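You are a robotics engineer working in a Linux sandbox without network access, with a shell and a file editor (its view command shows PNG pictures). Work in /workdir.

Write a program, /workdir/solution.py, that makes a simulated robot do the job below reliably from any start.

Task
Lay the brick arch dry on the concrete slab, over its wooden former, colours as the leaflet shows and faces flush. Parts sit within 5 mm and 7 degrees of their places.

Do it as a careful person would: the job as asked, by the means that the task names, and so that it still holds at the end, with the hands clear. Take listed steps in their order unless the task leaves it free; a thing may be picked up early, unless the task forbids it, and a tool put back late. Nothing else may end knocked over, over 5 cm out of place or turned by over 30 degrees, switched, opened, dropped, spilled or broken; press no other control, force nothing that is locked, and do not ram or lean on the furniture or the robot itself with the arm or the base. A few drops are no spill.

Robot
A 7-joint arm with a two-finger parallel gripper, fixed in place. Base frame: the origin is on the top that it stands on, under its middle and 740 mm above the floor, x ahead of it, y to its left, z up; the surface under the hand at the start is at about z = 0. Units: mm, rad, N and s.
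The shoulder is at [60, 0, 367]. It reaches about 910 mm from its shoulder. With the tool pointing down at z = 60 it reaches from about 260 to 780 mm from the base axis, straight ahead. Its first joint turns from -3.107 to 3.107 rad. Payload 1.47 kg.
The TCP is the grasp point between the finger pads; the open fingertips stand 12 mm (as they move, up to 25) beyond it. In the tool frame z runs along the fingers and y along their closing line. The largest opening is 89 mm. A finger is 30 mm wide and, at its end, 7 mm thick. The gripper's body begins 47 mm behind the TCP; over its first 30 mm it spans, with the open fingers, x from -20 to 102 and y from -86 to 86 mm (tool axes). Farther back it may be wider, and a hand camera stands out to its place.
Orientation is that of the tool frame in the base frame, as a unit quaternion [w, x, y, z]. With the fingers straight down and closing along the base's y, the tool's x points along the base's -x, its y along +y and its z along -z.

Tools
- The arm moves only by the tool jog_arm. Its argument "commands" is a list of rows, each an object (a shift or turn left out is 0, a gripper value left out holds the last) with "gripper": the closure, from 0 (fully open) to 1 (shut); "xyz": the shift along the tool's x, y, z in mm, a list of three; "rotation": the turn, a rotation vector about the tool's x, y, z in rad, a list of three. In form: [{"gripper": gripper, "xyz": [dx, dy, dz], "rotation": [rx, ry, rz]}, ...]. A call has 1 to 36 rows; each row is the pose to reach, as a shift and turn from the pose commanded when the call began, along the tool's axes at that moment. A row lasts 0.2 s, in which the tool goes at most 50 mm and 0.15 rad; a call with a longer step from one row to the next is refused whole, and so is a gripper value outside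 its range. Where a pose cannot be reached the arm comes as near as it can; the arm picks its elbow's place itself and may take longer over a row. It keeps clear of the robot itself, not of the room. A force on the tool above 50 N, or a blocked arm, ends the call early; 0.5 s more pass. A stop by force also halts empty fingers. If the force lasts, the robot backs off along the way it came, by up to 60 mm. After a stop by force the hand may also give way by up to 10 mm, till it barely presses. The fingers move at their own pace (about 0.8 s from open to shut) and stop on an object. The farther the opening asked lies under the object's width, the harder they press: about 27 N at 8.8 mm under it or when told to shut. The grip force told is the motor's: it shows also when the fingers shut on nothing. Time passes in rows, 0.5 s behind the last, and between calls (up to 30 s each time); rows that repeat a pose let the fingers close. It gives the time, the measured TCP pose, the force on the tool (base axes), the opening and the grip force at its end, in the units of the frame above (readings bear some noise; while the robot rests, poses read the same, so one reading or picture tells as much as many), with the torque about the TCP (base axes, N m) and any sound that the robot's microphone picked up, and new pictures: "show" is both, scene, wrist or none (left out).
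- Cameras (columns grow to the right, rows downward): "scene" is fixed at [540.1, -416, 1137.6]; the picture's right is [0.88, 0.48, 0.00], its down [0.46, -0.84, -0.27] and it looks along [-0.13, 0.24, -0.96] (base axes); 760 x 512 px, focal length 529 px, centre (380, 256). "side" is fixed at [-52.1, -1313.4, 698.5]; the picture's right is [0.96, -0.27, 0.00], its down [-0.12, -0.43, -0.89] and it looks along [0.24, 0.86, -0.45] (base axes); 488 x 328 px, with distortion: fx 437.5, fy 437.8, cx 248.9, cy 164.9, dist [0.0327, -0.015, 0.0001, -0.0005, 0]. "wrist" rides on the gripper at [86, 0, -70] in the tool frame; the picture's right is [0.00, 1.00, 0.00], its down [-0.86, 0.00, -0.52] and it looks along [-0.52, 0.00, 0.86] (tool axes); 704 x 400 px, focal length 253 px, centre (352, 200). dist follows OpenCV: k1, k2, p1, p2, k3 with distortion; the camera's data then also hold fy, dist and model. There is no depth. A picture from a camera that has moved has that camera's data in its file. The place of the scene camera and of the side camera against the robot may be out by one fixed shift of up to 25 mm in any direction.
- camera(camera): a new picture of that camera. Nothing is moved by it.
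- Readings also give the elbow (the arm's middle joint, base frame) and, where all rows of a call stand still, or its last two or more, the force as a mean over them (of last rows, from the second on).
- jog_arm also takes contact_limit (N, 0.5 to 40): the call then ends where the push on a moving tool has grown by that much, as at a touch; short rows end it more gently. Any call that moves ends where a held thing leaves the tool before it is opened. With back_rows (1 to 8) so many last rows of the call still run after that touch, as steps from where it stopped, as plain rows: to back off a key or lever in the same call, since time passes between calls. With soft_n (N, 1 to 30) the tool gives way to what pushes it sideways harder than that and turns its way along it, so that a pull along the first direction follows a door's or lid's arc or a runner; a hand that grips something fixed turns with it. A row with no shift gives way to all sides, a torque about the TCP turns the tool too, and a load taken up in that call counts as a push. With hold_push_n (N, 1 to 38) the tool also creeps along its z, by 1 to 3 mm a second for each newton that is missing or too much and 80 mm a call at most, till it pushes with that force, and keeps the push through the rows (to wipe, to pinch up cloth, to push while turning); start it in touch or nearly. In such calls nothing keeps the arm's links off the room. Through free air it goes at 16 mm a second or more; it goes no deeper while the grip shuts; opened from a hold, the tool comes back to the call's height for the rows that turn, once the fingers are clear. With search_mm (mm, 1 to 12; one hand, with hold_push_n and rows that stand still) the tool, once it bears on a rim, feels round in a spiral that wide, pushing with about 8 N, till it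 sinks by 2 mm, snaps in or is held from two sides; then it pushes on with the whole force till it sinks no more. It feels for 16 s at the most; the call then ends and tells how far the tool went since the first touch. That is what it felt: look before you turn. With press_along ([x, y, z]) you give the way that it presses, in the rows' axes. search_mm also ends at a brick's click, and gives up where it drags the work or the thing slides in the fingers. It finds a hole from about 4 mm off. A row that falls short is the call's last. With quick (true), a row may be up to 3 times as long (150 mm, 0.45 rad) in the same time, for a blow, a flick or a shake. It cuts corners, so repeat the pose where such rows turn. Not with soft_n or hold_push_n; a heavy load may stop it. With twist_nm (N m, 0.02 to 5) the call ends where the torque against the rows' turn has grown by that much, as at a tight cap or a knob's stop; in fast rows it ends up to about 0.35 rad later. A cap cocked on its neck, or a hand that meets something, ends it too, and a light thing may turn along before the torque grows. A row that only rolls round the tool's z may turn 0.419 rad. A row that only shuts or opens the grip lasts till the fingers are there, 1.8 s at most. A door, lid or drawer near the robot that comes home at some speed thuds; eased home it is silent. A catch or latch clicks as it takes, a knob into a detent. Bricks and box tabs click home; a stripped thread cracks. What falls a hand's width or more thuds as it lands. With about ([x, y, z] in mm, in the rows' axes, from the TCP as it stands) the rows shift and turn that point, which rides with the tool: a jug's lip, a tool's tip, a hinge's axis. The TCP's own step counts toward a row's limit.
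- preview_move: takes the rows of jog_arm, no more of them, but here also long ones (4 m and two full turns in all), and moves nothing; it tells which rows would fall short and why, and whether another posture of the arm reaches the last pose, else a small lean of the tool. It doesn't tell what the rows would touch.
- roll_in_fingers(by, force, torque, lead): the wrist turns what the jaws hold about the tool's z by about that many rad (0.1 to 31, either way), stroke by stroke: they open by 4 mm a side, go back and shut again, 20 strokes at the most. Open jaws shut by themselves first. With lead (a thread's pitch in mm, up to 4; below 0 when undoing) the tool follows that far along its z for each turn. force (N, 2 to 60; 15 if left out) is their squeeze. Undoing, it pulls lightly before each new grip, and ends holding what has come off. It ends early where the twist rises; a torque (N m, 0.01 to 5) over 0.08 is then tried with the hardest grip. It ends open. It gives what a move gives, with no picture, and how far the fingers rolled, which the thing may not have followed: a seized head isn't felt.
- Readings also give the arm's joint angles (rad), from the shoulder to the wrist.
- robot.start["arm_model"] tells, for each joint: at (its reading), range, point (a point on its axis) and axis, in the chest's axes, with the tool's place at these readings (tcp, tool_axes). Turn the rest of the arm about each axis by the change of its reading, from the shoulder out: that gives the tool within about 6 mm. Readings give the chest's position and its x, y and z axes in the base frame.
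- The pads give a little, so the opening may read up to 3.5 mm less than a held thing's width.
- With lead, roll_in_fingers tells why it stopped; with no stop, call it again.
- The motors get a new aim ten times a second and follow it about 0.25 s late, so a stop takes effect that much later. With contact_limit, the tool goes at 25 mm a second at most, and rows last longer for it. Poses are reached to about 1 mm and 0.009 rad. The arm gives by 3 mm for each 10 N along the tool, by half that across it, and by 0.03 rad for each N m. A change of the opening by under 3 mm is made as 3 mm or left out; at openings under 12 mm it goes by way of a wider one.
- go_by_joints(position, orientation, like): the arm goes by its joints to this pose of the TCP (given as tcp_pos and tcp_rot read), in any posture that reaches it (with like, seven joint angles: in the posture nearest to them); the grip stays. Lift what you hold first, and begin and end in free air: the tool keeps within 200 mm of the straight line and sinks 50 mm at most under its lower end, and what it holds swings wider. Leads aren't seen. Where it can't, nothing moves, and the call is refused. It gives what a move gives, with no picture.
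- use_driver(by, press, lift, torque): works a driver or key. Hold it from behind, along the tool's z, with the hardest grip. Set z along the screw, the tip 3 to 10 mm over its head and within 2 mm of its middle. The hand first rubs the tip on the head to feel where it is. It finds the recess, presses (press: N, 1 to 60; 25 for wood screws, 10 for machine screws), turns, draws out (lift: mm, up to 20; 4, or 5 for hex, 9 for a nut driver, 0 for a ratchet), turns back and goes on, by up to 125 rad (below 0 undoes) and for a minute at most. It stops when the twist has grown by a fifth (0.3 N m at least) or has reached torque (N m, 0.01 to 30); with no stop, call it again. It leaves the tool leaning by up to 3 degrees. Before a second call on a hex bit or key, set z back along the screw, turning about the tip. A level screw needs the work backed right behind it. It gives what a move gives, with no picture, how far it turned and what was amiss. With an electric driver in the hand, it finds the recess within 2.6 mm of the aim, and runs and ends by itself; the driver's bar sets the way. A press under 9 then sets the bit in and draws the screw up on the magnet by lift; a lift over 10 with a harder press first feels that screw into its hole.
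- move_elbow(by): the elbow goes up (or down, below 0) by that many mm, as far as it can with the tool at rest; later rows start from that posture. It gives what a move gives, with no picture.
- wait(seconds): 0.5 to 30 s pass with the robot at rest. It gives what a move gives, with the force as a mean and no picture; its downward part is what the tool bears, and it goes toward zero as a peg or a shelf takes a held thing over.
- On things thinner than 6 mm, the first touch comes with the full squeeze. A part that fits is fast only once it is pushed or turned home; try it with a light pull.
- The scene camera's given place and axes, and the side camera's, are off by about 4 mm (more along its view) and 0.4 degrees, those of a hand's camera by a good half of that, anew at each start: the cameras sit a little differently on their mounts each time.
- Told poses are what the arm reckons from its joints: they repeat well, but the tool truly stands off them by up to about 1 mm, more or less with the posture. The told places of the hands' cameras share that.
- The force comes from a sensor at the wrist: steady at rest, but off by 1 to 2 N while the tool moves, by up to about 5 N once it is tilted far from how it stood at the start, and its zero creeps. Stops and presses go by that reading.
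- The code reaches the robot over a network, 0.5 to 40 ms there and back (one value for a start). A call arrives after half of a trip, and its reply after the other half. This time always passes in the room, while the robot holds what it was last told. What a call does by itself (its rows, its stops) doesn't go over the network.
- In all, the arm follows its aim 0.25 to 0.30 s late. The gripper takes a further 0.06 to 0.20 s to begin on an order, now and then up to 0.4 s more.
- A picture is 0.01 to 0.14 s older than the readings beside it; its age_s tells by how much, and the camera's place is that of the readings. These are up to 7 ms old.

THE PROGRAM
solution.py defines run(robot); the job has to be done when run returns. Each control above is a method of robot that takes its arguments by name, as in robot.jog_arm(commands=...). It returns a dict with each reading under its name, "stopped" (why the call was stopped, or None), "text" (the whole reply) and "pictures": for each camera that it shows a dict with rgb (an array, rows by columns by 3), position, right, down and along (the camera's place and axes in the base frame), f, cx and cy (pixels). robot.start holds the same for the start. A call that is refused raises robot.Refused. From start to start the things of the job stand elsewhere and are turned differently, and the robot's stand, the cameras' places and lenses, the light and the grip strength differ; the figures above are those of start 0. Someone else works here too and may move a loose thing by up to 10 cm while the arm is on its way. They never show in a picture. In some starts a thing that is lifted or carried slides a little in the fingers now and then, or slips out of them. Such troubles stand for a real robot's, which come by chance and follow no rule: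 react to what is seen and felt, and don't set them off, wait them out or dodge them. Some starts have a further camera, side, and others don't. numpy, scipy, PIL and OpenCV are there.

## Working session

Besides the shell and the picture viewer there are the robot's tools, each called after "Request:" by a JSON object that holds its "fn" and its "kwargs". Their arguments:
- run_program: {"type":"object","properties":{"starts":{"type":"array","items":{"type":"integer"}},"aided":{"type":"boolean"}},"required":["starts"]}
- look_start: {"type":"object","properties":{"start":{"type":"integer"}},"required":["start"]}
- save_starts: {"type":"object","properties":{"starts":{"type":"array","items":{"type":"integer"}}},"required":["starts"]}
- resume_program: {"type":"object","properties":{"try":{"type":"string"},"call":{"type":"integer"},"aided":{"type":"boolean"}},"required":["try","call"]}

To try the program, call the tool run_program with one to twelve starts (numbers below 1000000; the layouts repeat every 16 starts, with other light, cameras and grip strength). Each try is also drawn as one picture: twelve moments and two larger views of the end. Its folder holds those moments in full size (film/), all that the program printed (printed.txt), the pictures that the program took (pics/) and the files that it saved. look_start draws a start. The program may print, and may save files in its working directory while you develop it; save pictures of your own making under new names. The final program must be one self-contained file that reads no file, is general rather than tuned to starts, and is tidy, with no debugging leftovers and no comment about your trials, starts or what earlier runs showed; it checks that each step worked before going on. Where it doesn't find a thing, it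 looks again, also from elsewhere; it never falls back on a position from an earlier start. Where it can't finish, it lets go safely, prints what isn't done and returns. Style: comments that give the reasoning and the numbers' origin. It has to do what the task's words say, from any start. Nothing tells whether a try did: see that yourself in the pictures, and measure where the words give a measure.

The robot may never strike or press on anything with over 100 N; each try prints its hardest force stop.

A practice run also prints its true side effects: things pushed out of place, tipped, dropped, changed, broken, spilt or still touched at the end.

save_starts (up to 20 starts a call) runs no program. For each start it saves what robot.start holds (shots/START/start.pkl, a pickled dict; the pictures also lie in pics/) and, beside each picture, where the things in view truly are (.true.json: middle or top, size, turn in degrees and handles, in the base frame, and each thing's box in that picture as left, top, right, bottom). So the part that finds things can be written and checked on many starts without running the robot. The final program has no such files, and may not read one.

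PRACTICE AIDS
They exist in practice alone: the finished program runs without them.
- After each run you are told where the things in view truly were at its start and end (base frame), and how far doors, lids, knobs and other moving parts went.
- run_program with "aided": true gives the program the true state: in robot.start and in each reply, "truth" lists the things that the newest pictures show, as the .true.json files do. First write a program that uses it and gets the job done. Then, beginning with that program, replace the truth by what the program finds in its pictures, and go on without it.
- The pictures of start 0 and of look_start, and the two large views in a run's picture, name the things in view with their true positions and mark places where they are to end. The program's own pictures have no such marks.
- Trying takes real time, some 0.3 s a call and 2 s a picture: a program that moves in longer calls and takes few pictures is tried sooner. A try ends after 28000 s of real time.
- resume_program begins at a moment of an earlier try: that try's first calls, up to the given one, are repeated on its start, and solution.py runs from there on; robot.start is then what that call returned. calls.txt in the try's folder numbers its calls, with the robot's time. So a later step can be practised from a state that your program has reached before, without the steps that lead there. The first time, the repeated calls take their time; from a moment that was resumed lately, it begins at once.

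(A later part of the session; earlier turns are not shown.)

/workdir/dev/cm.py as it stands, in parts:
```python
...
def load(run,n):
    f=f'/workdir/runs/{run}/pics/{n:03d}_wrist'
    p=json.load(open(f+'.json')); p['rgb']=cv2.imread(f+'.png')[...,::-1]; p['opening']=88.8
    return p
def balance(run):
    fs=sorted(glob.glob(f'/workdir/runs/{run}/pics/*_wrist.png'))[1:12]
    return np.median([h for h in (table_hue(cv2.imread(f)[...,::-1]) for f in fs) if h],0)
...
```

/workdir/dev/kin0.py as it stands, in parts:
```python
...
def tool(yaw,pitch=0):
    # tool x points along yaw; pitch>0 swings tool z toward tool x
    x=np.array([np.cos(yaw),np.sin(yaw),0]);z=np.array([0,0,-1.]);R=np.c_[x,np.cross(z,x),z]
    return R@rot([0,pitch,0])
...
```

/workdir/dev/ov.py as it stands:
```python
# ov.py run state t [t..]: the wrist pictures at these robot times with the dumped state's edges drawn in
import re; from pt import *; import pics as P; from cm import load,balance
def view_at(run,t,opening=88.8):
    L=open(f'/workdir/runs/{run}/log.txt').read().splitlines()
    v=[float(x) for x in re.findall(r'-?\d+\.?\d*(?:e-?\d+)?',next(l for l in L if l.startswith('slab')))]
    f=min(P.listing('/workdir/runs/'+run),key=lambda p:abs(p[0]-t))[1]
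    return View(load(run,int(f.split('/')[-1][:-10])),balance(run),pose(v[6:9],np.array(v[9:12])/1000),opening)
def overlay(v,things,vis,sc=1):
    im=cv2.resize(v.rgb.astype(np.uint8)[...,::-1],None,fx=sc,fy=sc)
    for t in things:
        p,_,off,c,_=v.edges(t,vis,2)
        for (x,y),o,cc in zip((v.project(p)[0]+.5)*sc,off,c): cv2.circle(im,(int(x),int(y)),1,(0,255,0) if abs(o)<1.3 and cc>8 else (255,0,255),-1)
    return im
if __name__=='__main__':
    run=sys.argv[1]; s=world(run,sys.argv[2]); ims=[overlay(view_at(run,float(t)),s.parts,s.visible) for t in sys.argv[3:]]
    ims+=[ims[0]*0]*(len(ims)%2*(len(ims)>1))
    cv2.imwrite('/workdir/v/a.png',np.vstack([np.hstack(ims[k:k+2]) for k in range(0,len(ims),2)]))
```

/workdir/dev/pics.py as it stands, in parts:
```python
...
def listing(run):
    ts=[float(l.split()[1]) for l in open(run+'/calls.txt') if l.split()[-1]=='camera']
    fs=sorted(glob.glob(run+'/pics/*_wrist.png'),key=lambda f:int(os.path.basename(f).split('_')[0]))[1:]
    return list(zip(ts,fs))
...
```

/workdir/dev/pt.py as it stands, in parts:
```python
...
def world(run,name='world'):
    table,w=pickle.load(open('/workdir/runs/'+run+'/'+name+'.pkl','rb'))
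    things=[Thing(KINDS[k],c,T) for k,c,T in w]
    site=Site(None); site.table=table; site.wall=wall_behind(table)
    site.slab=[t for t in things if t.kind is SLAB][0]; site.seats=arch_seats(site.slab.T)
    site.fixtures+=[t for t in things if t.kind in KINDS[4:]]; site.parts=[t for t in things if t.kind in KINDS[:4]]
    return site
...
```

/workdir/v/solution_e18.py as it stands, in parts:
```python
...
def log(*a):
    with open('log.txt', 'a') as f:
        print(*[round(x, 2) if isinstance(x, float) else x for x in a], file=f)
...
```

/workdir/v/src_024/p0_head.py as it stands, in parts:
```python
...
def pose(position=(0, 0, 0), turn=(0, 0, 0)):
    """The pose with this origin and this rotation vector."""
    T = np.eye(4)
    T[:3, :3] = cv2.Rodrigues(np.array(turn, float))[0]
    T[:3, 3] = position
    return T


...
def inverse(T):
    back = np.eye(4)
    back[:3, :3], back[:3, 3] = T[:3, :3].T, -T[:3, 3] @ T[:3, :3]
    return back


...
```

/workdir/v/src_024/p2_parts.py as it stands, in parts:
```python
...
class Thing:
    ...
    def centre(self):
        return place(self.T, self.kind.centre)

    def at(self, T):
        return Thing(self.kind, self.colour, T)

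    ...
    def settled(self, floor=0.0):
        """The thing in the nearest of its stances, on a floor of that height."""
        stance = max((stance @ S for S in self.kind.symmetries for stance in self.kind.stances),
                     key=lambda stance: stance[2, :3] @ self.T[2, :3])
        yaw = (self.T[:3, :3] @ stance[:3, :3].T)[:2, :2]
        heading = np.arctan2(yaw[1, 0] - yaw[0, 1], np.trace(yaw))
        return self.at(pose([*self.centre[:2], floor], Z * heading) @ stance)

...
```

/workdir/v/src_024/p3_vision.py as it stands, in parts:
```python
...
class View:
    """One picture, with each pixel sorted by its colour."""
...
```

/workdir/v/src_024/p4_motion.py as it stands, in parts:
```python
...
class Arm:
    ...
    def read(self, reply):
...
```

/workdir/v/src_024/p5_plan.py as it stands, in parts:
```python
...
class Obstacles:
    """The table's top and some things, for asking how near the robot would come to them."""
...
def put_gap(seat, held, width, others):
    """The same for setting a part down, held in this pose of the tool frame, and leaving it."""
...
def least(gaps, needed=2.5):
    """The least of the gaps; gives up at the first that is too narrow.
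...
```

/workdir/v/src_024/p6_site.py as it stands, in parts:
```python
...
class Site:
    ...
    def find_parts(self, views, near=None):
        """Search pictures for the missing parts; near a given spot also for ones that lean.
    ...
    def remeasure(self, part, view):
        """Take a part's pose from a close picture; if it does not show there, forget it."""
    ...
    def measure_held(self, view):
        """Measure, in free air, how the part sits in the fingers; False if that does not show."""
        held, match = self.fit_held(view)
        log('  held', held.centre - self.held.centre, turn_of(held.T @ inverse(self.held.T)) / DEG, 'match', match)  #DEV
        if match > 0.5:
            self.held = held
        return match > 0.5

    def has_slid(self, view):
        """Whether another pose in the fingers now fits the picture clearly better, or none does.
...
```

```bash
cd /workdir/dev; cat t12.py; head -3 ../runs/024_start913/log.txt; ls ../runs/024_start913 | head -30; cat ../runs/023_start913/pics/411_wrist.json; sed -n 335,362p ../runs/023_start913/calls.txt; cat ../src/p4_motion.py
```

```text
# t12.py k n globs: replay check_arch after each drop near the arch
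from ov import *
jobs=[]
for run in [os.path.basename(r) for a in sys.argv[3:] for r in sorted(glob.glob('/workdir/runs/'+a))]:
    L=open(f'/workdir/runs/{run}/log.txt').read().splitlines(); t=0; drop=None; mv=None
    for i,l in enumerate(L):
        w=l.split()
        if not w: continue
        if w[0]=='jog': t=float(w[2] if w[1]=='swing' else w[1])
        if w[0]=='MOVE': mv=(t,[float(x) for x in re.findall(r'-?\d+\.?\d*',l.split('[')[1])[:3]],int(w[1])); drop=None
        if w[0]=='DROPPED': drop=t
        if w[0]=='ARCH' and drop:
            nxt=next((x.split()[1] for x in L[i:] if x.startswith('MOVE')),'-'); fnd=L[i+1].split()[1] if L[i+1].startswith('found') else '16'
            jobs.append((run,mv,drop,t,nxt,fnd)); drop=None
one=sys.argv[2]=='at'
if one: solution.log=print; solution.DEBUG=True
for run,(t0,c,k),ta,tb,nxt,fnd in ([j for j in jobs if abs(j[2]-int(sys.argv[1]))<2] if one else jobs[int(sys.argv[1])::int(sys.argv[2])]):
    st=min(glob.glob(f'/workdir/runs/{run}/state*.pkl'),key=lambda f:abs(int(f.split('state')[-1][:-4])-t0))
    s=world(run,os.path.basename(st)[:-4]); n0=len(s.parts); s.parts.remove(min(s.parts,key=lambda p:np.linalg.norm(p.centre-c)))
    views=[view_at(run,t) for t,f in P.listing('/workdir/runs/'+run) if ta<t<=tb+1.0]
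    t1=time.time(); old=list(s.parts); s.check_arch(views); laid=sum(map(bool,Mason(None,s).laid()))
    print(run,round(ta),'before',k,n0,'then',nxt,fnd,'now',laid,len(s.parts),'' if (str(laid),str(len(s.parts)))==(nxt,fnd) else '<<<',[(str(p),p.centre.round().tolist()) for p in s.parts if p not in old][:3],round(time.time()-t1),flush=True)
    if one:
        ims=[overlay(v,s.parts,s.visible)[40:340,130:580] for v in views[:6]]; ims+=[ims[0]*0]*(6-len(ims))
        cv2.imwrite('/workdir/v/a.png',np.vstack([np.hstack(ims[:3]),np.hstack(ims[3:])]))
start 8662.74
    jog 1.5 4 [219.4 373.6 370.1] err [-0.1 -0.2  0.1] 2.0 F [-0.1 -0.2 -0.3] w 88.7 elb 8 
    jog swing 2.4 [219.4 373.6 369.9] err [-0.14 -0.29 -0.12] 0.22 jerr 0.05 w 88.7 
calls.txt
film
film.png
log.txt
pics
printed.txt
solution.py
state132.pkl
state168.pkl
state202.pkl
state234.pkl
state267.pkl
state302.pkl
state321.pkl
state351.pkl
state380.pkl
state408.pkl
state440.pkl
state470.pkl
state506.pkl
state542.pkl
state571.pkl
state603.pkl
state669.pkl
state706.pkl
state71.pkl
world.pkl
{"position": [305.0, -74.6, 258.4], "right": [-1.0, 0.0068, -0.0044], "down": [0.0009, 0.627, 0.7791], "along": [0.0081, 0.779, -0.627], "f": 252.9, "cx": 352.0, "cy": 200.0, "age_s": 0.03}335 480.4 s jog_arm
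336 482.4 s jog_arm
337 484.0 s jog_arm
338 486.4 s go_by_joints
339 488.6 s go_by_joints
340 488.7 s preview_move
341 488.7 s camera
342 491.6 s jog_arm
343 491.6 s camera
344 493.4 s jog_arm
345 493.5 s camera
346 495.1 s jog_arm
347 496.6 s jog_arm
348 497.8 s jog_arm
349 500.1 s jog_arm
350 500.1 s camera
351 501.7 s jog_arm
352 504.0 s go_by_joints
353 506.2 s go_by_joints
354 506.2 s preview_move
355 506.3 s camera
356 507.3 s jog_arm
357 510.7 s jog_arm
358 511.9 s jog_arm
359 513.9 s jog_arm
360 515.4 s jog_arm
361 518.5 s go_by_joints
362 521.6 s go_by_joints


# ---------------------------------------------------------------------------------------------
# Moving
# ---------------------------------------------------------------------------------------------

def straight(A, B, step=30.0):
    """Rows from A to B along a straight line, starting and ending slowly.

    A cosine's fastest part is pi / 2 times its mean. It stays below step mm and 0.135 rad a row,
    inside the 50 mm and 0.15 rad that jog_arm allows.
    """
    distance, angle = apart(A, B)
    rows = int(np.ceil(np.pi / 2 * max(distance / step, angle / 0.135, 0.5)))
    turn, shift = turn_of(inverse(A) @ B), B[:3, 3] - A[:3, 3]
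    return [shifted(A @ pose(turn=turn * share), shift * share)
            for share in (1 - np.cos(np.pi * np.arange(1, rows + 1) / rows)) / 2]


def joint_steps(first, last):
    """Even steps between two postures; the weights keep each under 40 mm and 0.125 rad."""
    return np.linspace(first, last, int(abs(last - first) @ [25, 25, 25, 20, 9, 10, 8]) + 2)


def thinned(items, count):
    """At most that many of the items, evenly picked, the first and the last among them."""
    return [items[round(k)] for k in np.linspace(0, len(items) - 1, min(len(items), count))]


class Arm:
    """The robot's controls, in poses of the base frame."""

    def __init__(self, robot):
        self.robot = robot
        self.set_opening(FULL_OPENING)
        self.read(robot.start)
        self.aim = self.tool

    def read(self, reply):
        w, x, y, z = reply["tcp_rot"]
        self.tool = pose(reply["tcp_pos"], Rotation.from_quat([x, y, z, w]).as_rotvec())
        self.force = np.array(reply["force"], float)
        self.opening = reply["grip_width"]
        self.joints = np.array(reply["joint angles"], float)
        self.stopped = reply["stopped"]
        self.elbow = np.array(reply["elbow"], float)  #DEV
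        self.time = reply["t"]  #DEV

    def rows(self, poses):
        steps = [inverse(self.aim) @ T for T in poses]
        return [{"gripper": self.closure, "xyz": T[:3, 3].tolist(), "rotation": turn_of(T).tolist()}
                for T in steps]

    def follow(self, poses, **options):
        """Run through the poses; False if the arm was stopped or fell short."""
        for first in range(0, len(poses), 36):
            batch = poses[first:first + 36]
            self.read(self.robot.jog_arm(commands=self.rows(batch), **options))
            log('    jog', self.time, len(batch), self.tool[:3, 3], 'err', self.tool[:3, 3] - batch[-1][:3, 3], apart(self.tool, batch[-1])[1] * 1000, 'F', self.force, 'w', self.opening, 'elb', None if joints_for(self.tool) is None else round(np.linalg.norm(links(joints_for(self.tool))[1] - self.elbow)), self.stopped or '')  #DEV
            if not self.arrived(batch[-1]):
                return False
        return True

    def arrived(self, goal):
        """Whether a move ended at its goal; also notes the pose that the next one starts from.

        That pose is not told and shifts at each stop, so half of what the arm ends off its goal
        is put down to that. At some 8 times the told accuracy it has truly fallen short.
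        """
        distance, angle = apart(self.tool, goal)
        there = not self.stopped and distance < 8 and angle < 0.06
        off = inverse(goal) @ self.tool
        self.aim = goal @ pose(off[:3, 3] / 2, turn_of(off) / 2) if there else self.tool
        return there

    def swing(self, joints):
        """Turn the joints evenly to these angles; False if the arm did not get there.

        Long jogs would let the elbow wander. Hops of 0.9 rad at most keep the hand well within
        the 200 mm round the straight line that go_by_joints allows, so it needs no detour.
        """
        hops = int(abs(joints - self.joints)[:6].max() / 0.9) + 1
        for hop in np.linspace(self.joints, joints, hops + 1)[1:]:
            goal = links(hop)[0]
            x, y, z, w = Rotation.from_matrix(goal[:3, :3]).as_quat()
            try:
                self.read(self.robot.go_by_joints(position=goal[:3, 3].tolist(),
                                                  orientation=[w, x, y, z], like=hop.tolist()))
            except self.robot.Refused:
                log('  REFUSED', self.joints, hop)  #DEV
                # The same way for the hand, with the posture left to the arm.
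                return self.follow([links(q)[0] for q in joint_steps(self.joints, joints)])
            log('    jog swing', self.time, self.tool[:3, 3], 'err', self.tool[:3, 3] - goal[:3, 3], apart(self.tool, goal)[1] * 1000, 'jerr', abs(self.joints - hop).max(), 'w', self.opening, self.stopped or '')  #DEV
            if not self.arrived(goal):
                return False
        return True

    def can_follow(self, poses):
        """Whether the arm's own control finds all these poses in reach, one after the other."""
        reply = self.robot.preview_move(commands=self.rows(poses))
        if "short" in reply["text"]: log('  preview', self.joints, reply["text"][:400])  #DEV
        return "short" not in reply["text"]

    def line(self, goal, step=30.0, **options):
        distance, angle = apart(self.aim, goal)
        if distance < 0.5 and angle < 0.005:
            return True
        return self.follow([*straight(self.aim, goal, step), goal], **options)

    def set_opening(self, opening):
        """Ask for this opening from the next row on; the table is the gripper's own curve."""
        self.wanted = opening
        self.closure = float(np.interp(opening, [0, 36, 52.8, 70.7, 88.8], [1, 0.6, 0.4, 0.2, 0]))

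    def grip(self, opening):
        self.set_opening(opening)
        return self.follow([self.aim])

    def picture(self):
        return dict(self.robot.camera(camera="wrist")["pictures"]["wrist"], opening=self.opening)
```

```bash
cd /workdir/dev; cat ov.py; grep -n "^slab" ../runs/024_start913/log.txt; grep -n "MOVE" ../runs/024_start913/log.txt | tail -8; cat ../src/p2_parts.py
```

```text
# ov.py run state t [t..]: the wrist pictures at these robot times with the dumped state's edges drawn in
import re; from pt import *; import pics as P; from cm import load,balance
def view_at(run,t,opening=88.8):
    L=open(f'/workdir/runs/{run}/log.txt').read().splitlines()
    v=[float(x) for x in re.findall(r'-?\d+\.?\d*(?:e-?\d+)?',next(l for l in L if l.startswith('slab')))]
    f=min(P.listing('/workdir/runs/'+run),key=lambda p:abs(p[0]-t))[1]
    return View(load(run,int(f.split('/')[-1][:-10])),balance(run),pose(v[6:9],np.array(v[9:12])/1000),opening)
def overlay(v,things,vis,sc=1):
    im=cv2.resize(v.rgb.astype(np.uint8)[...,::-1],None,fx=sc,fy=sc)
    for t in things:
        p,_,off,c,_=v.edges(t,vis,2)
        for (x,y),o,cc in zip((v.project(p)[0]+.5)*sc,off,c): cv2.circle(im,(int(x),int(y)),1,(0,255,0) if abs(o)<1.3 and cc>8 else (255,0,255),-1)
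    return im
if __name__=='__main__':
    run=sys.argv[1]; s=world(run,sys.argv[2]); ims=[overlay(view_at(run,float(t)),s.parts,s.visible) for t in sys.argv[3:]]
    ims+=[ims[0]*0]*(len(ims)%2*(len(ims)>1))
    cv2.imwrite('/workdir/v/a.png',np.vstack([np.hstack(ims[k:k+2]) for k in range(0,len(ims),2)]))
42:slab [305.91 110.5   20.  ] [ 0.    0.   -1.57] mount [0.51 0.38 0.23] [-2.82  1.49 -3.92] 19 leaflet [ 53.23 448.4   50.  ] 0.92
345:MOVE 10 red wedge brick [299.64 513.2   20.64] -> [305.89 215.33 170.57] cost 0.76 w 50.0 lean 0 20 real 8994.69
374:MOVE 11 beige wedge brick [ 477.41 -290.01   35.72] -> [305.95  32.62 202.74] cost 0.53 w 50.0 lean 20 20 real 9017.47
403:MOVE 12 beige wedge brick [393.65 477.83  35.75] -> [305.9  188.29 202.78] cost 0.51 w 50.0 lean 20 20 real 9043.07
432:MOVE 13 red wedge brick [177.33 424.29  35.77] -> [305.94  69.03 223.78] cost 0.39 w 50.0 lean 10 10 real 9067.39
459:MOVE 14 red wedge brick [198.09 511.79  35.79] -> [305.92 151.86 223.8 ] cost 0.37 w 50.0 lean 10 10 real 9089.99
488:MOVE 15 grey keystone [170.43 337.93  46.47] -> [305.93 110.44 241.65] cost 0.22 w 50.0 lean 0 0 real 9113.84
544:MOVE 15 grey keystone [315.77 488.88  22.65] -> [312.   486.    46.65] cost 1.6 w 50.0 lean 30 50 real 9174.76
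568:MOVE 15 grey keystone [311.7  486.11  46.31] -> [305.93 110.44 241.65] cost 0.28 w 50.0 lean 0 0 real 9200.69


# ---------------------------------------------------------------------------------------------
# The parts and the arch
# ---------------------------------------------------------------------------------------------

TABLE, GREY, BEIGE, RED, UNSEEN = range(5)
COLOUR_NAMES = {GREY: "grey", BEIGE: "beige", RED: "red"}


class Kind:
    """A shape, with the ways it may rest and the half turns that leave it the same.

    The solids are what pictures are matched with; bulk only hides things and is in the way.
    Leanings are further ways to be found lying, in which it is never set down. Each hold is a
    solid, a point in it and the axis along which the fingers may close there.
    """

    def __init__(self, name, solids, downs=(), half_turns=(Z,), bulk=(), lines=(), centre=None,
                 holds=None, leanings=()):
        self.name, self.solids, self.lines = name, solids, lines
        self.holds = holds or [(solids[0], solids[0].middle, axis) for axis in (X, Y, Z)]
        self.body = [*solids, *bulk]
        self.corners = np.vstack([s.corners for s in solids])
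        self.centre = solids[0].middle if centre is None else np.array(centre, float)
        self.radius = np.linalg.norm(self.corners - self.centre, axis=1).max()
        self.extent = max(np.linalg.norm(s.corners - self.centre, axis=1).max() for s in self.body)
        self.symmetries = [np.eye(4)] + [pose(turn=axis * np.pi) for axis in half_turns]
        self.stances = [self.resting_on(unit(np.array(down, float))) for down in downs]
        self.leanings = [self.resting_on(unit(np.array(down, float))) for down in leanings]

    def skin(self):
        return np.vstack([solid.skin(10) for solid in self.solids])

    def resting_on(self, down):
        """The pose with that direction downward, on z = 0, with the centre over the origin."""
        axis = np.cross(down, -Z)
        T = pose(turn=(unit(axis) if axis.any() else Y) * np.arccos(-down[2]))
        return shifted(T, -np.r_[place(T, self.centre)[:2], place(T, self.corners)[:, 2].min()])


class Thing:
    def __init__(self, kind, colour, T):
        self.kind, self.colour, self.T = kind, colour, T

    def __str__(self):
        return self.kind.name if self.kind is FORMER else (
            f"{COLOUR_NAMES[self.colour]} {self.kind.name}")

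    @property
    def centre(self):
        return place(self.T, self.kind.centre)

    def at(self, T):
        return Thing(self.kind, self.colour, T)

    def distance(self, points):
        local = place(inverse(self.T), points)
        return np.min([s.distance(local) for s in self.kind.body], 0)

    def hides(self, eye, points, grow):
        back = inverse(self.T)
        eye, points = place(back, eye), place(back, points)
        return np.any([s.hides(eye, points, grow) for s in self.kind.body], 0)

    def settled(self, floor=0.0):
        """The thing in the nearest of its stances, on a floor of that height."""
        stance = max((stance @ S for S in self.kind.symmetries for stance in self.kind.stances),
                     key=lambda stance: stance[2, :3] @ self.T[2, :3])
        yaw = (self.T[:3, :3] @ stance[:3, :3].T)[:2, :2]
        heading = np.arctan2(yaw[1, 0] - yaw[0, 1], np.trace(yaw))
        return self.at(pose([*self.centre[:2], floor], Z * heading) @ stance)

    def error_to(self, goal):
        """How far it is off the goal, in mm and rad, whichever way round it lies."""
        turn = min(apart(self.T @ S, goal)[1] for S in self.kind.symmetries)
        return np.array([np.linalg.norm(self.centre - place(goal, self.kind.centre)), turn])


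# Sizes of the kit, measured in pictures. Nine wedges of 20 degrees make a half ring, 85 mm in
# radius to their inner faces, on two piers of three straight bricks.
HALF_WEDGE = 10 * DEG
INNER_RADIUS, WEDGE_LENGTH, KEY_LENGTH, COURSE, DEPTH = 85.0, 66.0, 84.0, 30.0, 50.0
SPRINGING = 3 * COURSE
PIER_MIDDLE = 120.3
SLAB_THICKNESS = 20.0


def wedge_kind(name, length):
    """A wedge: z runs from its narrow end to its wide one, y through the arch."""
    narrow, wide = np.tan(HALF_WEDGE) * (INNER_RADIUS + np.array([0, length])) - 0.1
    outline = [(side * x, z * length / 2) for side in (1, -1) for x, z in ((narrow, -1), (wide, 1))]
    flank = (np.cos(HALF_WEDGE), 0, -np.sin(HALF_WEDGE))
    return Kind(name, [Prism(outline, -DEPTH / 2, DEPTH / 2)], downs=[-Z, flank, Z, Y],
                centre=(0, 0, length / 6 * (wide - narrow) / (wide + narrow)))


def former_kind():
    """A half disc of nine facets on two legs; the origin is between the feet."""
    angles = 2 * HALF_WEDGE * np.arange(10)
    disc = Prism(np.c_[86.0 * np.cos(angles), SPRINGING + 86.0 * np.sin(angles)], -22, 22)
    legs = [box(x - 15, x + 15, -22, 22, 0, SPRINGING) for x in (-54, 54)]
    facets = [np.array([np.cos(a), 0, np.sin(a)]) for a in angles[1:] - HALF_WEDGE]
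    holds = [(disc, SPRINGING * Z + 58 * facet, Y) for facet in facets]
    holds += [(leg, (leg.middle[0], 0, z), X) for leg in legs for z in (45, 60)]
    # It may have fallen on something, with its crown or its feet raised, or rolled on to a facet.
    fallen = [(0, np.sin(a * DEG), -np.cos(a * DEG)) for a in (58, 73, 106)] + facets[:5]
    return Kind("wooden former", [disc, *legs], downs=[-Z, Y], leanings=fallen,
                centre=(0, 0, 103), holds=holds)


def slab_kind():
    """The origin is the middle of the top, on which a line is drawn round each pier's place."""
    lines = []
    for side in (1, -1):
        c = [(side * (PIER_MIDDLE + x), y, 0) for x, y in
             ((-34.6, -25.5), (34.6, -25.5), (34.6, 25.5), (-34.6, 25.5))]
        lines += zip(c, c[1:] + c[:1])
    sockets = [box(x - 20, x + 20, -27, 27, 0, 17) for x in (-54, 54)]
    lugs = box(-204, 204, -13, 13, -SLAB_THICKNESS, -11)
    return Kind("slab", [box(-180, 180, -60, 60, -SLAB_THICKNESS, 0)], downs=[-Z],
                bulk=[*sockets, lugs], lines=np.array(lines))


def leaflet_kind():
    """A board of 420 by 300 mm that leans back by 30 degrees, toward +x, on a ribbed foot."""
    board = Prism([(0, 5.6), (152.7, 263.8), (155.3, 262.3), (2.6, 4.1)], -210, 210)
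    foot = Prism([(0, 0), (150, 255), (195, 0)], -210, 210)
    kind = Kind("leaflet", [board], half_turns=(), bulk=[foot], centre=(30, 0, 50))
    kind.stances = [pose([-30, 0, 0])]
    return kind


STRAIGHT = Kind("straight brick", [box(-34, 34, -DEPTH / 2, DEPTH / 2, -COURSE / 2, COURSE / 2)],
                downs=[-Z, Y, X], half_turns=(X, Y, Z))
WEDGE = wedge_kind("wedge brick", WEDGE_LENGTH)
KEYSTONE = wedge_kind("keystone", KEY_LENGTH)
FORMER, SLAB, LEAFLET = former_kind(), slab_kind(), leaflet_kind()
SLAB_WITH_FORMER = Kind("slab", SLAB.solids + FORMER.solids, bulk=SLAB.body[1:], lines=SLAB.lines)
PART_KINDS = [STRAIGHT, WEDGE, KEYSTONE, FORMER]
SORTS = [(BEIGE, [FORMER]), (RED, [STRAIGHT, WEDGE]), (BEIGE, [STRAIGHT, WEDGE]),
         (GREY, [KEYSTONE])]

# The robot's own plate with its turntable, the flange and its plugs; its column and its mast.
STAND = Thing(Kind("stand", [box(-138, 138, -131, 216, 66, 101)], bulk=[
    box(-125, 125, -52, 52, 0, 66), box(-52, 52, -125, 125, 0, 66), box(-90, 90, -90, 90, 0, 66),
    box(-5, 125, -65, 65, 101, 112), box(-40, 10, -30, 30, 101, 150)]), GREY, np.eye(4))
COLUMN = Thing(Kind("column", [
    box(8, 112, -52, 52, 112, 430), box(-130, -66, 128, 192, 101, 1200)]), GREY, np.eye(4))

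# The leaflet's steps 3 to 9, two bricks each, from the slab upward.
COURSE_COLOURS = [RED, BEIGE, RED, BEIGE, RED, BEIGE, RED]

# The task allows 5 mm and 7 degrees; the rest is left for the camera's error.
GOOD_FIT = np.array([3.8, 5.5 * DEG])


class Seat(Thing):
    """Where a part is to end, and the way by which it leaves there without rubbing."""

    def __init__(self, kind, colour, T, way_out):
        super().__init__(kind, colour, T)
        self.way_out = unit(np.array(way_out, float))

    def suits(self, part):
        return part.kind is self.kind and part.colour == self.colour


def arch_seats(slab):
    """The seats in the leaflet's order: the former, both sides course by course, the keystone."""
    def ring(angle, length):
        return pose(Z * SPRINGING, Y * (np.pi / 2 - angle)) @ pose(Z * (INNER_RADIUS + length / 2))

    seats = [Seat(FORMER, BEIGE, slab, Z)]
    for course, colour in enumerate(COURSE_COLOURS):
        for half in (slab, slab @ pose(turn=Z * np.pi)):
            if course < 3:      # slightly from outside, past the former's widest point
                T = half @ pose([PIER_MIDDLE, 0, COURSE * (course + 0.5)])
                seats.append(Seat(STRAIGHT, colour, T, T[:3, :3] @ (0.3, 0, 1)))
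            else:               # between the former and the brick below
                T = half @ ring((2 * course - 5) * HALF_WEDGE, WEDGE_LENGTH)
                seats.append(Seat(WEDGE, colour, T, T[:3, :3] @ (-1, 0, 0.8)))
    return seats + [Seat(KEYSTONE, GREY, slab @ ring(np.pi / 2, KEY_LENGTH), Z)]


def hand_at(tool, opening):
    """The gripper as a thing, from the told measures and from pictures of it.

    First come the two fingers and their links, which are 55 mm long, so that the tips advance as
    they close; then the body, the camera on its bracket, and the block across from the camera.
    """
    half, tip = opening / 2, fingertip(opening)
    blade = np.array([(0, 0), (7, 0), (15, -10), (16, -50), (0, -50)]) + (half, tip)
    link = [*np.array([(2, -41), (15, -41)]) + (half, tip), (54 + 0.72 * half, -44),
            (54 + 0.72 * half, -62), (52, -90), (14, -90), (14, -74)]
    solids = [Prism(np.array(outline) * [side, 1], -width, width)
              for outline, width in ((blade, 15), (link, 19)) for side in (1, -1)]
    solids += [box(-53, 53, -23, 23, -80, -45), box(-53, 53, -36, 36, -150, -80),
               box(-15, 15, -108, -72, -100, -58), box(-8, 8, -90, -36, -126, -88),
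               box(-15, 15, 36, 57, -118, -81)]
    # Prisms are drawn out along y, so this frame's x is the closing line.
    return Thing(Kind("hand", solids), GREY, tool @ pose(turn=Z * np.pi / 2))


def fingertip(opening):
    """How far the fingertips stand beyond the TCP: 12 mm when open, 25 mm at most."""
    return np.sqrt(55.0 ** 2 - (35.5 - (FULL_OPENING - opening) / 2) ** 2) - 30.0
```

```bash
cd /workdir/dev; cat cm.py | head -20; cat > t23.py <<'E'
# replay the in-hand fits of 023_start913 (final build; the scene is taken from 024_start913)
from ov import *
R='023_start913'; mount=pose([.51,.38,.23],np.array([-2.82,1.49,-3.92])/1000)
def V(t,op):
    f=min(P.listing('/workdir/runs/'+R),key=lambda p:abs(p[0]-t))[1]
    return View(load(R,int(f.split('/')[-1][:-10])),balance(R),mount,op)
class A: pass
def setup():
    s=world('024_start913'); s.arm=A(); s.parts=[s.seats[k].at(s.seats[k].T) for k in list(range(11))+[12]]
    return s
if __name__=='__main__':
    solution.log=print
    s=setup(); p=[q for q in world('024_start913').parts if np.linalg.norm(q.centre[:2]-[476,-291])<10][0]; s.parts.append(p)
    v=V(506.3,68); s.remeasure(p,v); s.parts.remove(p); s.held=p.at(inverse(v.tool@pose(Z*80))@p.T); print(s.held.centre)
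    ims=[]
    def show(v): ims.append(overlay(v,[s.in_hand],s.visible,2)[300:800,400:1000])
    for t,f in ((521.7,'m'),(525.2,'s'),(527.1,'s'),(532.8,'m'),(532.9,'m'),(547.2,'m')):
        v=V(t,48.5); s.arm.tool=v.tool
        print(t,s.measure_held(v) if f=='m' else s.has_slid(v),s.held.centre); show(v)
        if f=='m': print('room',least(put_gap(s.seats[11],s.held.T,48.5,Obstacles(s.obstacles)),1))
    cv2.imwrite('/workdir/v/a.png',cv2.resize(np.vstack([np.hstack(ims[:3]),np.hstack(ims[3:])]),None,fx=.8,fy=.8,interpolation=cv2.INTER_AREA))
E
python3 t23.py
```

```text
# cm.py run n n ...: colour map beside the picture, cropped to the middle
import sys,json,cv2,numpy as np
sys.path.insert(0,'/workdir'); from solution import *
import glob
def load(run,n):
    f=f'/workdir/runs/{run}/pics/{n:03d}_wrist'
    p=json.load(open(f+'.json')); p['rgb']=cv2.imread(f+'.png')[...,::-1]; p['opening']=88.8
    return p
def balance(run):
    fs=sorted(glob.glob(f'/workdir/runs/{run}/pics/*_wrist.png'))[1:12]
    return np.median([h for h in (table_hue(cv2.imread(f)[...,::-1]) for f in fs) if h],0)
PAL=np.array([[0,120,120],[128,128,128],[220,200,120],[200,40,30],[0,0,0]],np.uint8)
if __name__=='__main__':
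    run=sys.argv[1]; b=balance(run); rows=[]
    for n in sys.argv[2:]:
        p=load(run,int(n)); v=View(p,b)
        w,y,g=hues(p['rgb'])
        wm=cv2.applyColorMap(np.clip((w-b[0]-0.3)/0.9*255,0,255).astype(np.uint8),cv2.COLORMAP_JET)[...,::-1]
        rows.append(np.hstack([cv2.resize(i[60:300,180:500],None,fx=1.4,fy=1.4,interpolation=cv2.INTER_NEAREST) for i in (p['rgb'],PAL[v.colours],wm)]))
    cv2.imwrite('/workdir/v/a.png',np.vstack(rows)[...,::-1]); print(b)
  refit beige wedge brick [ 476.96 -290.18   35.7 ] moved [-0.45 -0.17 -0.03] 0.09612530183887263 match 0.954954954954955 True
[ 0.99 -0.85 12.87]
  held [-1.12  0.79  0.69] [-0.15 -0.16 -0.25] match 0.9637188208616779
521.7 True [-0.13 -0.06 13.56]
room 3.3380700111148656
  slid? [0.14 0.19] match 0.9717514124293786 0.9693877551020408
525.2 False [-0.13 -0.06 13.56]
  slid? [23.78 31.6 ] match 0.8571428571428571 0.7442682704574448
527.1 False [-0.13 -0.06 13.56]
  held [-0.15 -0.05  0.45] [0.19 0.33 0.04] match 0.9548022598870056
532.8 True [-0.28 -0.1  14.  ]
room 3.4059258665049015
  held [-0.01 -0.05 -0.01] [ 0.09 -0.02  0.06] match 0.96045197740113
532.9 True [-0.29 -0.15 13.99]
room 3.397798076728378
  held [ 0.25  0.1  -0.18] [-0.18 -0.02 -0.18] match 0.9717514124293786
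547.2 True [-0.03 -0.05 13.81]
room 3.497608317313592
```

View /workdir/v/a.png

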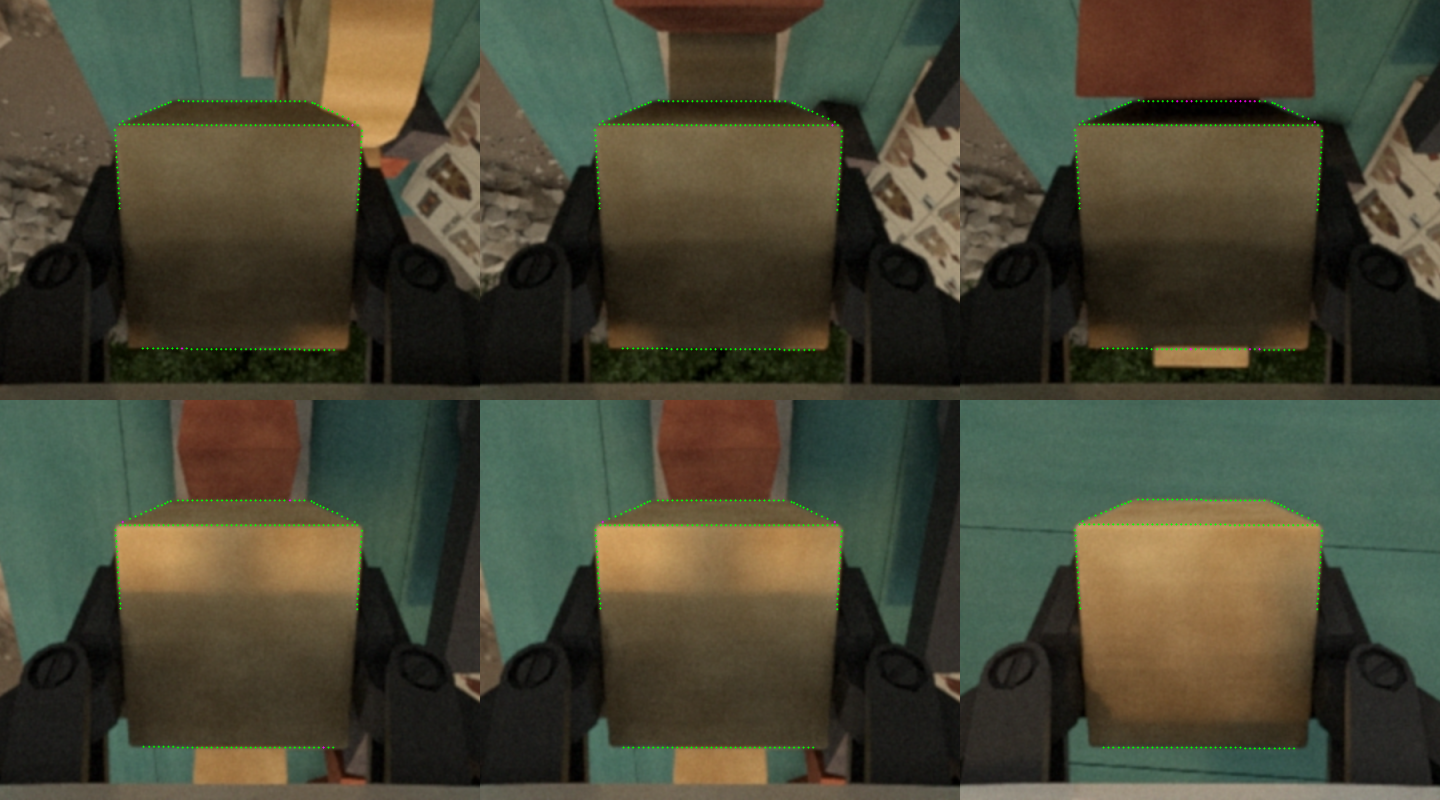

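```bash
cd /workdir/dev; cat > t24.py <<'E'
from t23 import *
solution.log=print
s=setup()
v=V(571.4,68); s.find_parts([v]); p=s.parts[-1]; print(p,p.centre,p.T[2,:3])
s.remeasure(p,v); s.parts.remove(p); s.held=p.at(inverse(v.tool@pose(Z*80))@p.T); print(s.held.centre)
ims=[]
def show(v): ims.append(overlay(v,[s.in_hand],s.visible,2)[250:800,400:1000])
for t,f in ((584.2,'m'),(589.3,'s'),(594.6,'m'),(595.2,'m'),(597.9,'m')):
    v=V(t,48.5); s.arm.tool=v.tool
    print(t,s.measure_held(v) if f=='m' else s.has_slid(v),s.held.centre); show(v)
    if f=='m': print('room',least(put_gap(s.seats[11],s.held.T,48.5,Obstacles(s.obstacles)),1))
v=V(613.5,62.5); p=s.held.at(v.tool@pose(Z*80)@s.held.T); s.held=None; s.parts.append(p); s.remeasure(p,v); print(p.centre,p.T[2,:3],s.settled(p))
ims.append(overlay(v,[p],s.visible,2)[100:650,400:1000])
cv2.imwrite('/workdir/v/a.png',cv2.resize(np.vstack([np.hstack(ims[:3]),np.hstack(ims[3:])]),None,fx=.8,fy=.8,interpolation=cv2.INTER_AREA))
E
python3 t24.py
cd ../runs; python3 - <<'E'
import glob,re
n=0;rows=[]
for f in sorted(glob.glob('0[12]*/log.txt')):
    if int(f[:3])<14: continue
    L=open(f).read().splitlines(); t=0
    for i,l in enumerate(L):
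        w=l.split()
        if w and w[0]=='jog': t=float(w[2] if w[1]=='swing' else w[1])
        if w and w[0]=='slid?':
            n+=1; v=[float(x) for x in re.findall(r'-?\d+\.?\d*',l)]
            if (v[0]>1.5 or v[1]>2) and v[2]>max(v[3]+.12,.5) or max(v[2:])<.4 or v[0]>6:
                nx=next((x for x in L[i:i+14] if x.split()[0]=='held'),'')
                print(f[:-8],t,v,'TAKEN' if v[2]>max(v[3]+.12,.5) else '',nx.strip())
print(n)
E
```

```text
found 13 missing red wedge brick red wedge brick grey keystone
beige wedge brick [ 343.33 -264.65   20.78] [-0.98 -0.    0.17]
  refit beige wedge brick [ 343.41 -264.65   20.62] moved [ 0.08 -0.01 -0.16] 0.07540491346903236 match 0.9640287769784173 True
[ 3.95  2.68 14.18]
  held [ 0.88 -2.05 -2.78] [ 1.39 -0.63  0.71] match 0.8208208208208208
584.2 True [ 4.83  0.63 11.39]
room 1.8080318513160103
  slid? [0.58 1.35] match 0.8675564681724846 0.8079268292682926
589.3 False [ 4.83  0.63 11.39]
  held [-0.24 -0.4   0.51] [0.88 0.08 0.82] match 0.8748728382502543
594.6 True [ 4.59  0.23 11.9 ]
room 2.809483315075065
  held [-0.11 -0.3   0.06] [ 0.62 -0.01  0.68] match 0.9141981613891725
595.2 True [ 4.48 -0.07 11.96]
room 3.008840996009056
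  held [ 0.28 -0.07 -0.67] [0.42 0.71 0.37] match 0.963673057517659
597.9 True [ 4.76 -0.14 11.28]
room 4.401335794267176
  refit beige wedge brick [ 421.86 -273.63   19.78] moved [  3.07  -0.54 -12.03] 4.431543614292003 match 0.9632352941176471 False
[ 421.86 -273.63   19.78] [-0.99  0.    0.17] beige wedge brick
014_start101 966.5 [6.49, 6.7, 0.55, 0.78]  
014_start103 139.8 [0.6, 2.05, 0.91, 0.74] TAKEN held [-0.25  0.02  0.58] [ 0.09 -1.65 -1.03] match 0.88
014_start104 716.1 [1.6, 0.28, 0.89, 0.73] TAKEN held [ 0.21  0.02 -0.96] [0.05 0.41 0.01] match 0.96
015_start200 536.5 [1.29, 2.58, 0.72, 0.58] TAKEN held [-1.34 -0.68  2.6 ] [-0.    0.49  0.09] match 0.84
015_start200 541.8 [1.69, 0.78, 0.93, 0.65] TAKEN held [-0.58 -0.4   1.56] [ 0.03 -0.77 -0.12] match 0.95
015_start200 612.7 [2.69, 1.13, 0.97, 0.47] TAKEN held [-0.96  0.1   2.53] [ 0.47  1.02 -0.21] match 0.97
015_start201 291.4 [2.57, 1.24, 0.96, 0.72] TAKEN held [-1.09 -0.33  2.56] [-0.07  1.12  0.12] match 0.97
015_start202 761.6 [10.09, 11.41, 0.58, 0.9]  
015_start207 235.6 [1.64, 1.46, 0.96, 0.78] TAKEN held [-0.43 -0.36  1.58] [0.13 1.36 0.34] match 0.97
015_start208 666.2 [10.97, 11.53, 0.34, 0.68]  
015_start209 794.2 [2.08, 2.33, 0.92, 0.64] TAKEN held [-0.67  0.07  2.21] [0.19 2.51 0.07] match 0.95
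015_start209 901.8 [9.29, 9.79, 0.57, 0.84]  
015_start210 690.6 [2.8, 4.49, 0.96, 0.66] TAKEN held [-0.92 -0.01  0.31] [ 0.1   3.11 -0.06] match 0.71
015_start210 699.6 [3.23, 1.37, 0.96, 0.56] TAKEN held [-0.11  0.01  0.1 ] [-0.05  0.22  0.01] match 0.71
015_start210 707.6 [3.27, 1.09, 0.96, 0.57] TAKEN held [ 0.09  0.01 -0.05] [-0.05 -0.3  -0.01] match 0.72
015_start210 716.9 [3.22, 1.48, 0.95, 0.56] TAKEN held [ 2.62 -0.02  1.89] [ 0.12  1.34 -0.02] match 0.97
015_start217 1117.7 [11.08, 13.57, 0.58, 0.7]  
016_start301 912.4 [3.16, 6.74, 0.95, 0.73] TAKEN 
016_start301 1233.1 [4.14, 0.43, 0.98, 0.56] TAKEN held [ 0.02 -0.03 -0.01] [0.06 0.06 0.03] match 0.98
016_start301 2342.6 [2.63, 1.36, 0.65, 0.39] TAKEN held [-0.05 -0.09  0.08] [ 0.1  -0.06  0.34] match 0.63
016_start301 2352.5 [16.48, 5.34, 0.65, 0.62]  held [-0.24 -0.14  0.2 ] [-0.11 -0.07  0.06] match 0.61
016_start301 2356.9 [0.55, 3.53, 0.61, 0.25] TAKEN held [-0.24 -0.14  0.2 ] [-0.11 -0.07  0.06] match 0.61
016_start301 2370.2 [13.52, 35.17, 0.68, 0.47] TAKEN held [ 3.72  0.26 -3.78] [0.06 6.8  0.04] match 0.63
016_start301 2415.7 [1.04, 4.84, 0.79, 0.66] TAKEN held [ 1.26  0.27 -0.03] [ 0.05 -5.14  0.02] match 0.67
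016_start302 291.1 [1.57, 2.13, 0.93, 0.46] TAKEN held [-0.   -0.03  0.06] [0.   0.11 0.03] match 0.92
016_start303 797.9 [4.85, 0.1, 0.97, 0.27] TAKEN held [-0.24  0.    0.64] [ 0.11 -1.03  0.02] match 0.96
016_start303 809.0 [1.52, 0.68, 0.96, 0.82] TAKEN held [-1.15 -0.05  0.95] [ 0.03 -0.67  0.11] match 0.96
016_start303 925.2 [38.02, 60.65, 0.78, 0.71]  
016_start303 1427.8 [29.84, 51.14, 0.52, -0.08] TAKEN held [ 1.34  0.23 -1.37] [-0.11 -0.85 -0.06] match 0.52
016_start307 1791.9 [22.84, 46.84, 0.9, 0.88]  
017_start402 467.7 [22.45, 28.63, 0.8, 0.75]  
017_start403 593.4 [3.86, 0.32, 0.92, 0.29] TAKEN held [-0.41  0.08  0.07] [-0.06 -0.37 -0.18] match 0.97
017_start405 393.8 [2.19, 2.15, 0.89, 0.36] TAKEN held [ 0.26  0.18 -0.05] [-0.08  0.29 -0.34] match 0.86
017_start405 651.3 [2.76, 9.0, 0.92, 0.68] TAKEN held [ 0.33 -0.   -0.31] [ 0.06  0.39 -0.21] match 0.97
017_start407 505.8 [2.77, 1.02, 0.94, 0.81] TAKEN held [-0.51 -0.01  0.26] [-0.12 -0.79  0.04] match 0.85
017_start407 709.2 [3.33, 0.42, 0.9, 0.31] TAKEN held [0.29 0.05 4.16] [-0.16 -1.36 -0.01] match 0.96
017_start411 161.6 [3.62, 0.45, 0.96, 0.44] TAKEN held [-0.12 -0.03  0.2 ] [-0.11  0.03  0.01] match 0.96
017_start411 399.1 [4.36, 1.39, 0.96, 0.41] TAKEN held [-0.   -0.03  0.01] [ 0.02 -0.03  0.09] match 0.97
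017_start414 588.2 [21.41, 30.65, 0.86, 0.54] TAKEN held [-0.09  0.09  0.36] [-0.28  0.57 -0.07] match 0.88
017_start414 781.1 [2.2, 1.61, 0.97, 0.14] TAKEN held [-0.01 -0.04 -0.01] [0.1  0.   0.02] match 0.97
018_start498 352.7 [2.63, 0.26, 0.97, 0.59] TAKEN held [-0.08 -0.04  0.14] [0.01 0.09 0.04] match 0.97
018_start498 571.8 [1.05, 2.13, 0.89, 0.74] TAKEN held [-0.25  0.05 -0.97] [ 0.05 -2.08 -0.07] match 0.97
018_start498 579.2 [1.02, 2.27, 0.88, 0.73] TAKEN held [-0.31 -0.01 -1.01] [ 0.05 -2.22 -0.  ] match 0.96
018_start500 133.2 [1.02, 3.25, 0.55, -0.19] TAKEN held [-0.57  0.13  0.04] [-0.14 -0.06 -0.03] match 0.55
018_start500 149.6 [0.64, 2.64, 0.56, -0.06] TAKEN held [-0.29 -0.08  0.11] [ 0.03 -0.03  0.03] match 0.41
018_start503 571.5 [4.98, 0.47, 0.97, 0.27] TAKEN held [0.69 0.06 3.6 ] [-0.12 -0.24 -0.15] match 0.96
018_start504 1090.1 [0.74, 2.15, 0.89, 0.76] TAKEN held [-0.73  0.04 -0.2 ] [ 0.03 -2.13 -0.06] match 0.96
018_start504 1156.5 [21.64, 25.86, 0.92, 0.58] TAKEN 
018_start504 2100.5 [20.29, 27.94, 0.92, 0.44] TAKEN held [-0.93 -0.03 -1.03] [-0.05 -3.19  0.1 ] match 0.88
018_start504 2280.2 [35.03, 3.09, 0.95, 0.03] TAKEN held [-0.58 -0.05 -0.48] [ 0.12 -1.9  -0.04] match 0.97
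018_start509 1779.2 [6.55, 0.65, 0.78, 0.81]  
018_start509 1834.8 [15.62, 28.19, 0.72, 0.64]  
018_start509 2169.3 [6.38, 0.44, 0.81, 0.78]  
018_start509 2479.9 [35.69, 0.48, 0.66, 0.37] TAKEN held [-53.4    1.22  33.27] [ -0.33 -38.06   0.24] match 0.42
019_start611 481.4 [4.56, 3.21, 0.96, 0.08] TAKEN held [-0.05 -0.02  0.02] [0.06 0.04 0.03] match 0.96
019_start612 656.0 [1.11, 2.24, 0.89, 0.75] TAKEN held [-0.33  0.03 -1.08] [-0.01 -2.19  0.06] match 0.96
019_start612 755.1 [4.34, 1.73, 0.97, -0.04] TAKEN held [ 0.03 -0.02 -0.11] [ 0.01 -0.13 -0.01] match 0.97
019_start614 186.9 [3.52, 4.0, 0.9, 0.42] TAKEN held [-0.04  0.04  0.04] [ 0.11 -0.03 -0.1 ] match 0.9
019_start619 736.1 [3.59, 0.6, 0.92, 0.15] TAKEN held [-0.87 -0.04  0.56] [ 0.22 -0.88  0.18] match 0.88
019_start621 600.8 [10.39, 5.03, 0.61, 0.45] TAKEN held [-0.43  0.01  0.63] [-0.08 -0.19 -0.02] match 0.62
019_start622 639.9 [0.95, 2.04, 0.94, 0.78] TAKEN held [ 0.67 -0.01  0.79] [-0.23  1.9   0.09] match 0.91
021_start704 299.0 [5.12, 0.26, 0.87, 0.3] TAKEN held [-0.2   0.06  0.54] [-0.15 -0.84 -0.07] match 0.94
021_start706 456.2 [6.12, 1.41, 0.97, 0.22] TAKEN held [-1.55  0.04  4.79] [-0.04 -0.79 -0.1 ] match 0.96
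021_start709 535.0 [6.26, 1.75, 0.97, 0.45] TAKEN held [-0.4   0.01  0.96] [-0.17 -1.11  0.02] match 0.93
021_start709 830.4 [1.63, 3.75, 0.93, 0.8] TAKEN held [ 0.   -0.05 -0.03] [ 0.05 -0.17  0.11] match 0.93
021_start712 665.6 [5.29, 1.11, 0.97, 0.35] TAKEN held [-0.02 -0.01  0.01] [ 0.    0.03 -0.03] match 0.97
021_start714 126.1 [6.95, 0.49, 0.83, 0.02] TAKEN held [-0.45 -0.13  5.78] [ 0.06 -4.31  0.08] match 0.96
021_start714 135.8 [5.5, 0.16, 0.96, 0.16] TAKEN held [0.   0.02 0.02] [-0.02 -0.02  0.03] match 0.95
021_start714 178.0 [3.17, 3.65, 0.96, 0.45] TAKEN held [-0.05  0.04  0.05] [-0.11  0.02 -0.01] match 0.96
021_start716 736.7 [29.18, 35.04, 0.85, 0.77]  
021_start719 717.3 [5.61, 0.24, 0.88, 0.52] TAKEN held [-0.43  0.06  0.02] [ 0.08  0.25 -0.12] match 0.91
024_start913 499.5 [22.79, 28.55, 0.93, 0.86]  
024_start913 596.7 [30.37, 36.62, 0.87, 0.77]  
024_start913 626.0 [30.1, 42.31, 0.88, 0.73] TAKEN held [-2.25  0.09 10.99] [ 0.02 32.24 -0.01] match 0.38
2501
```

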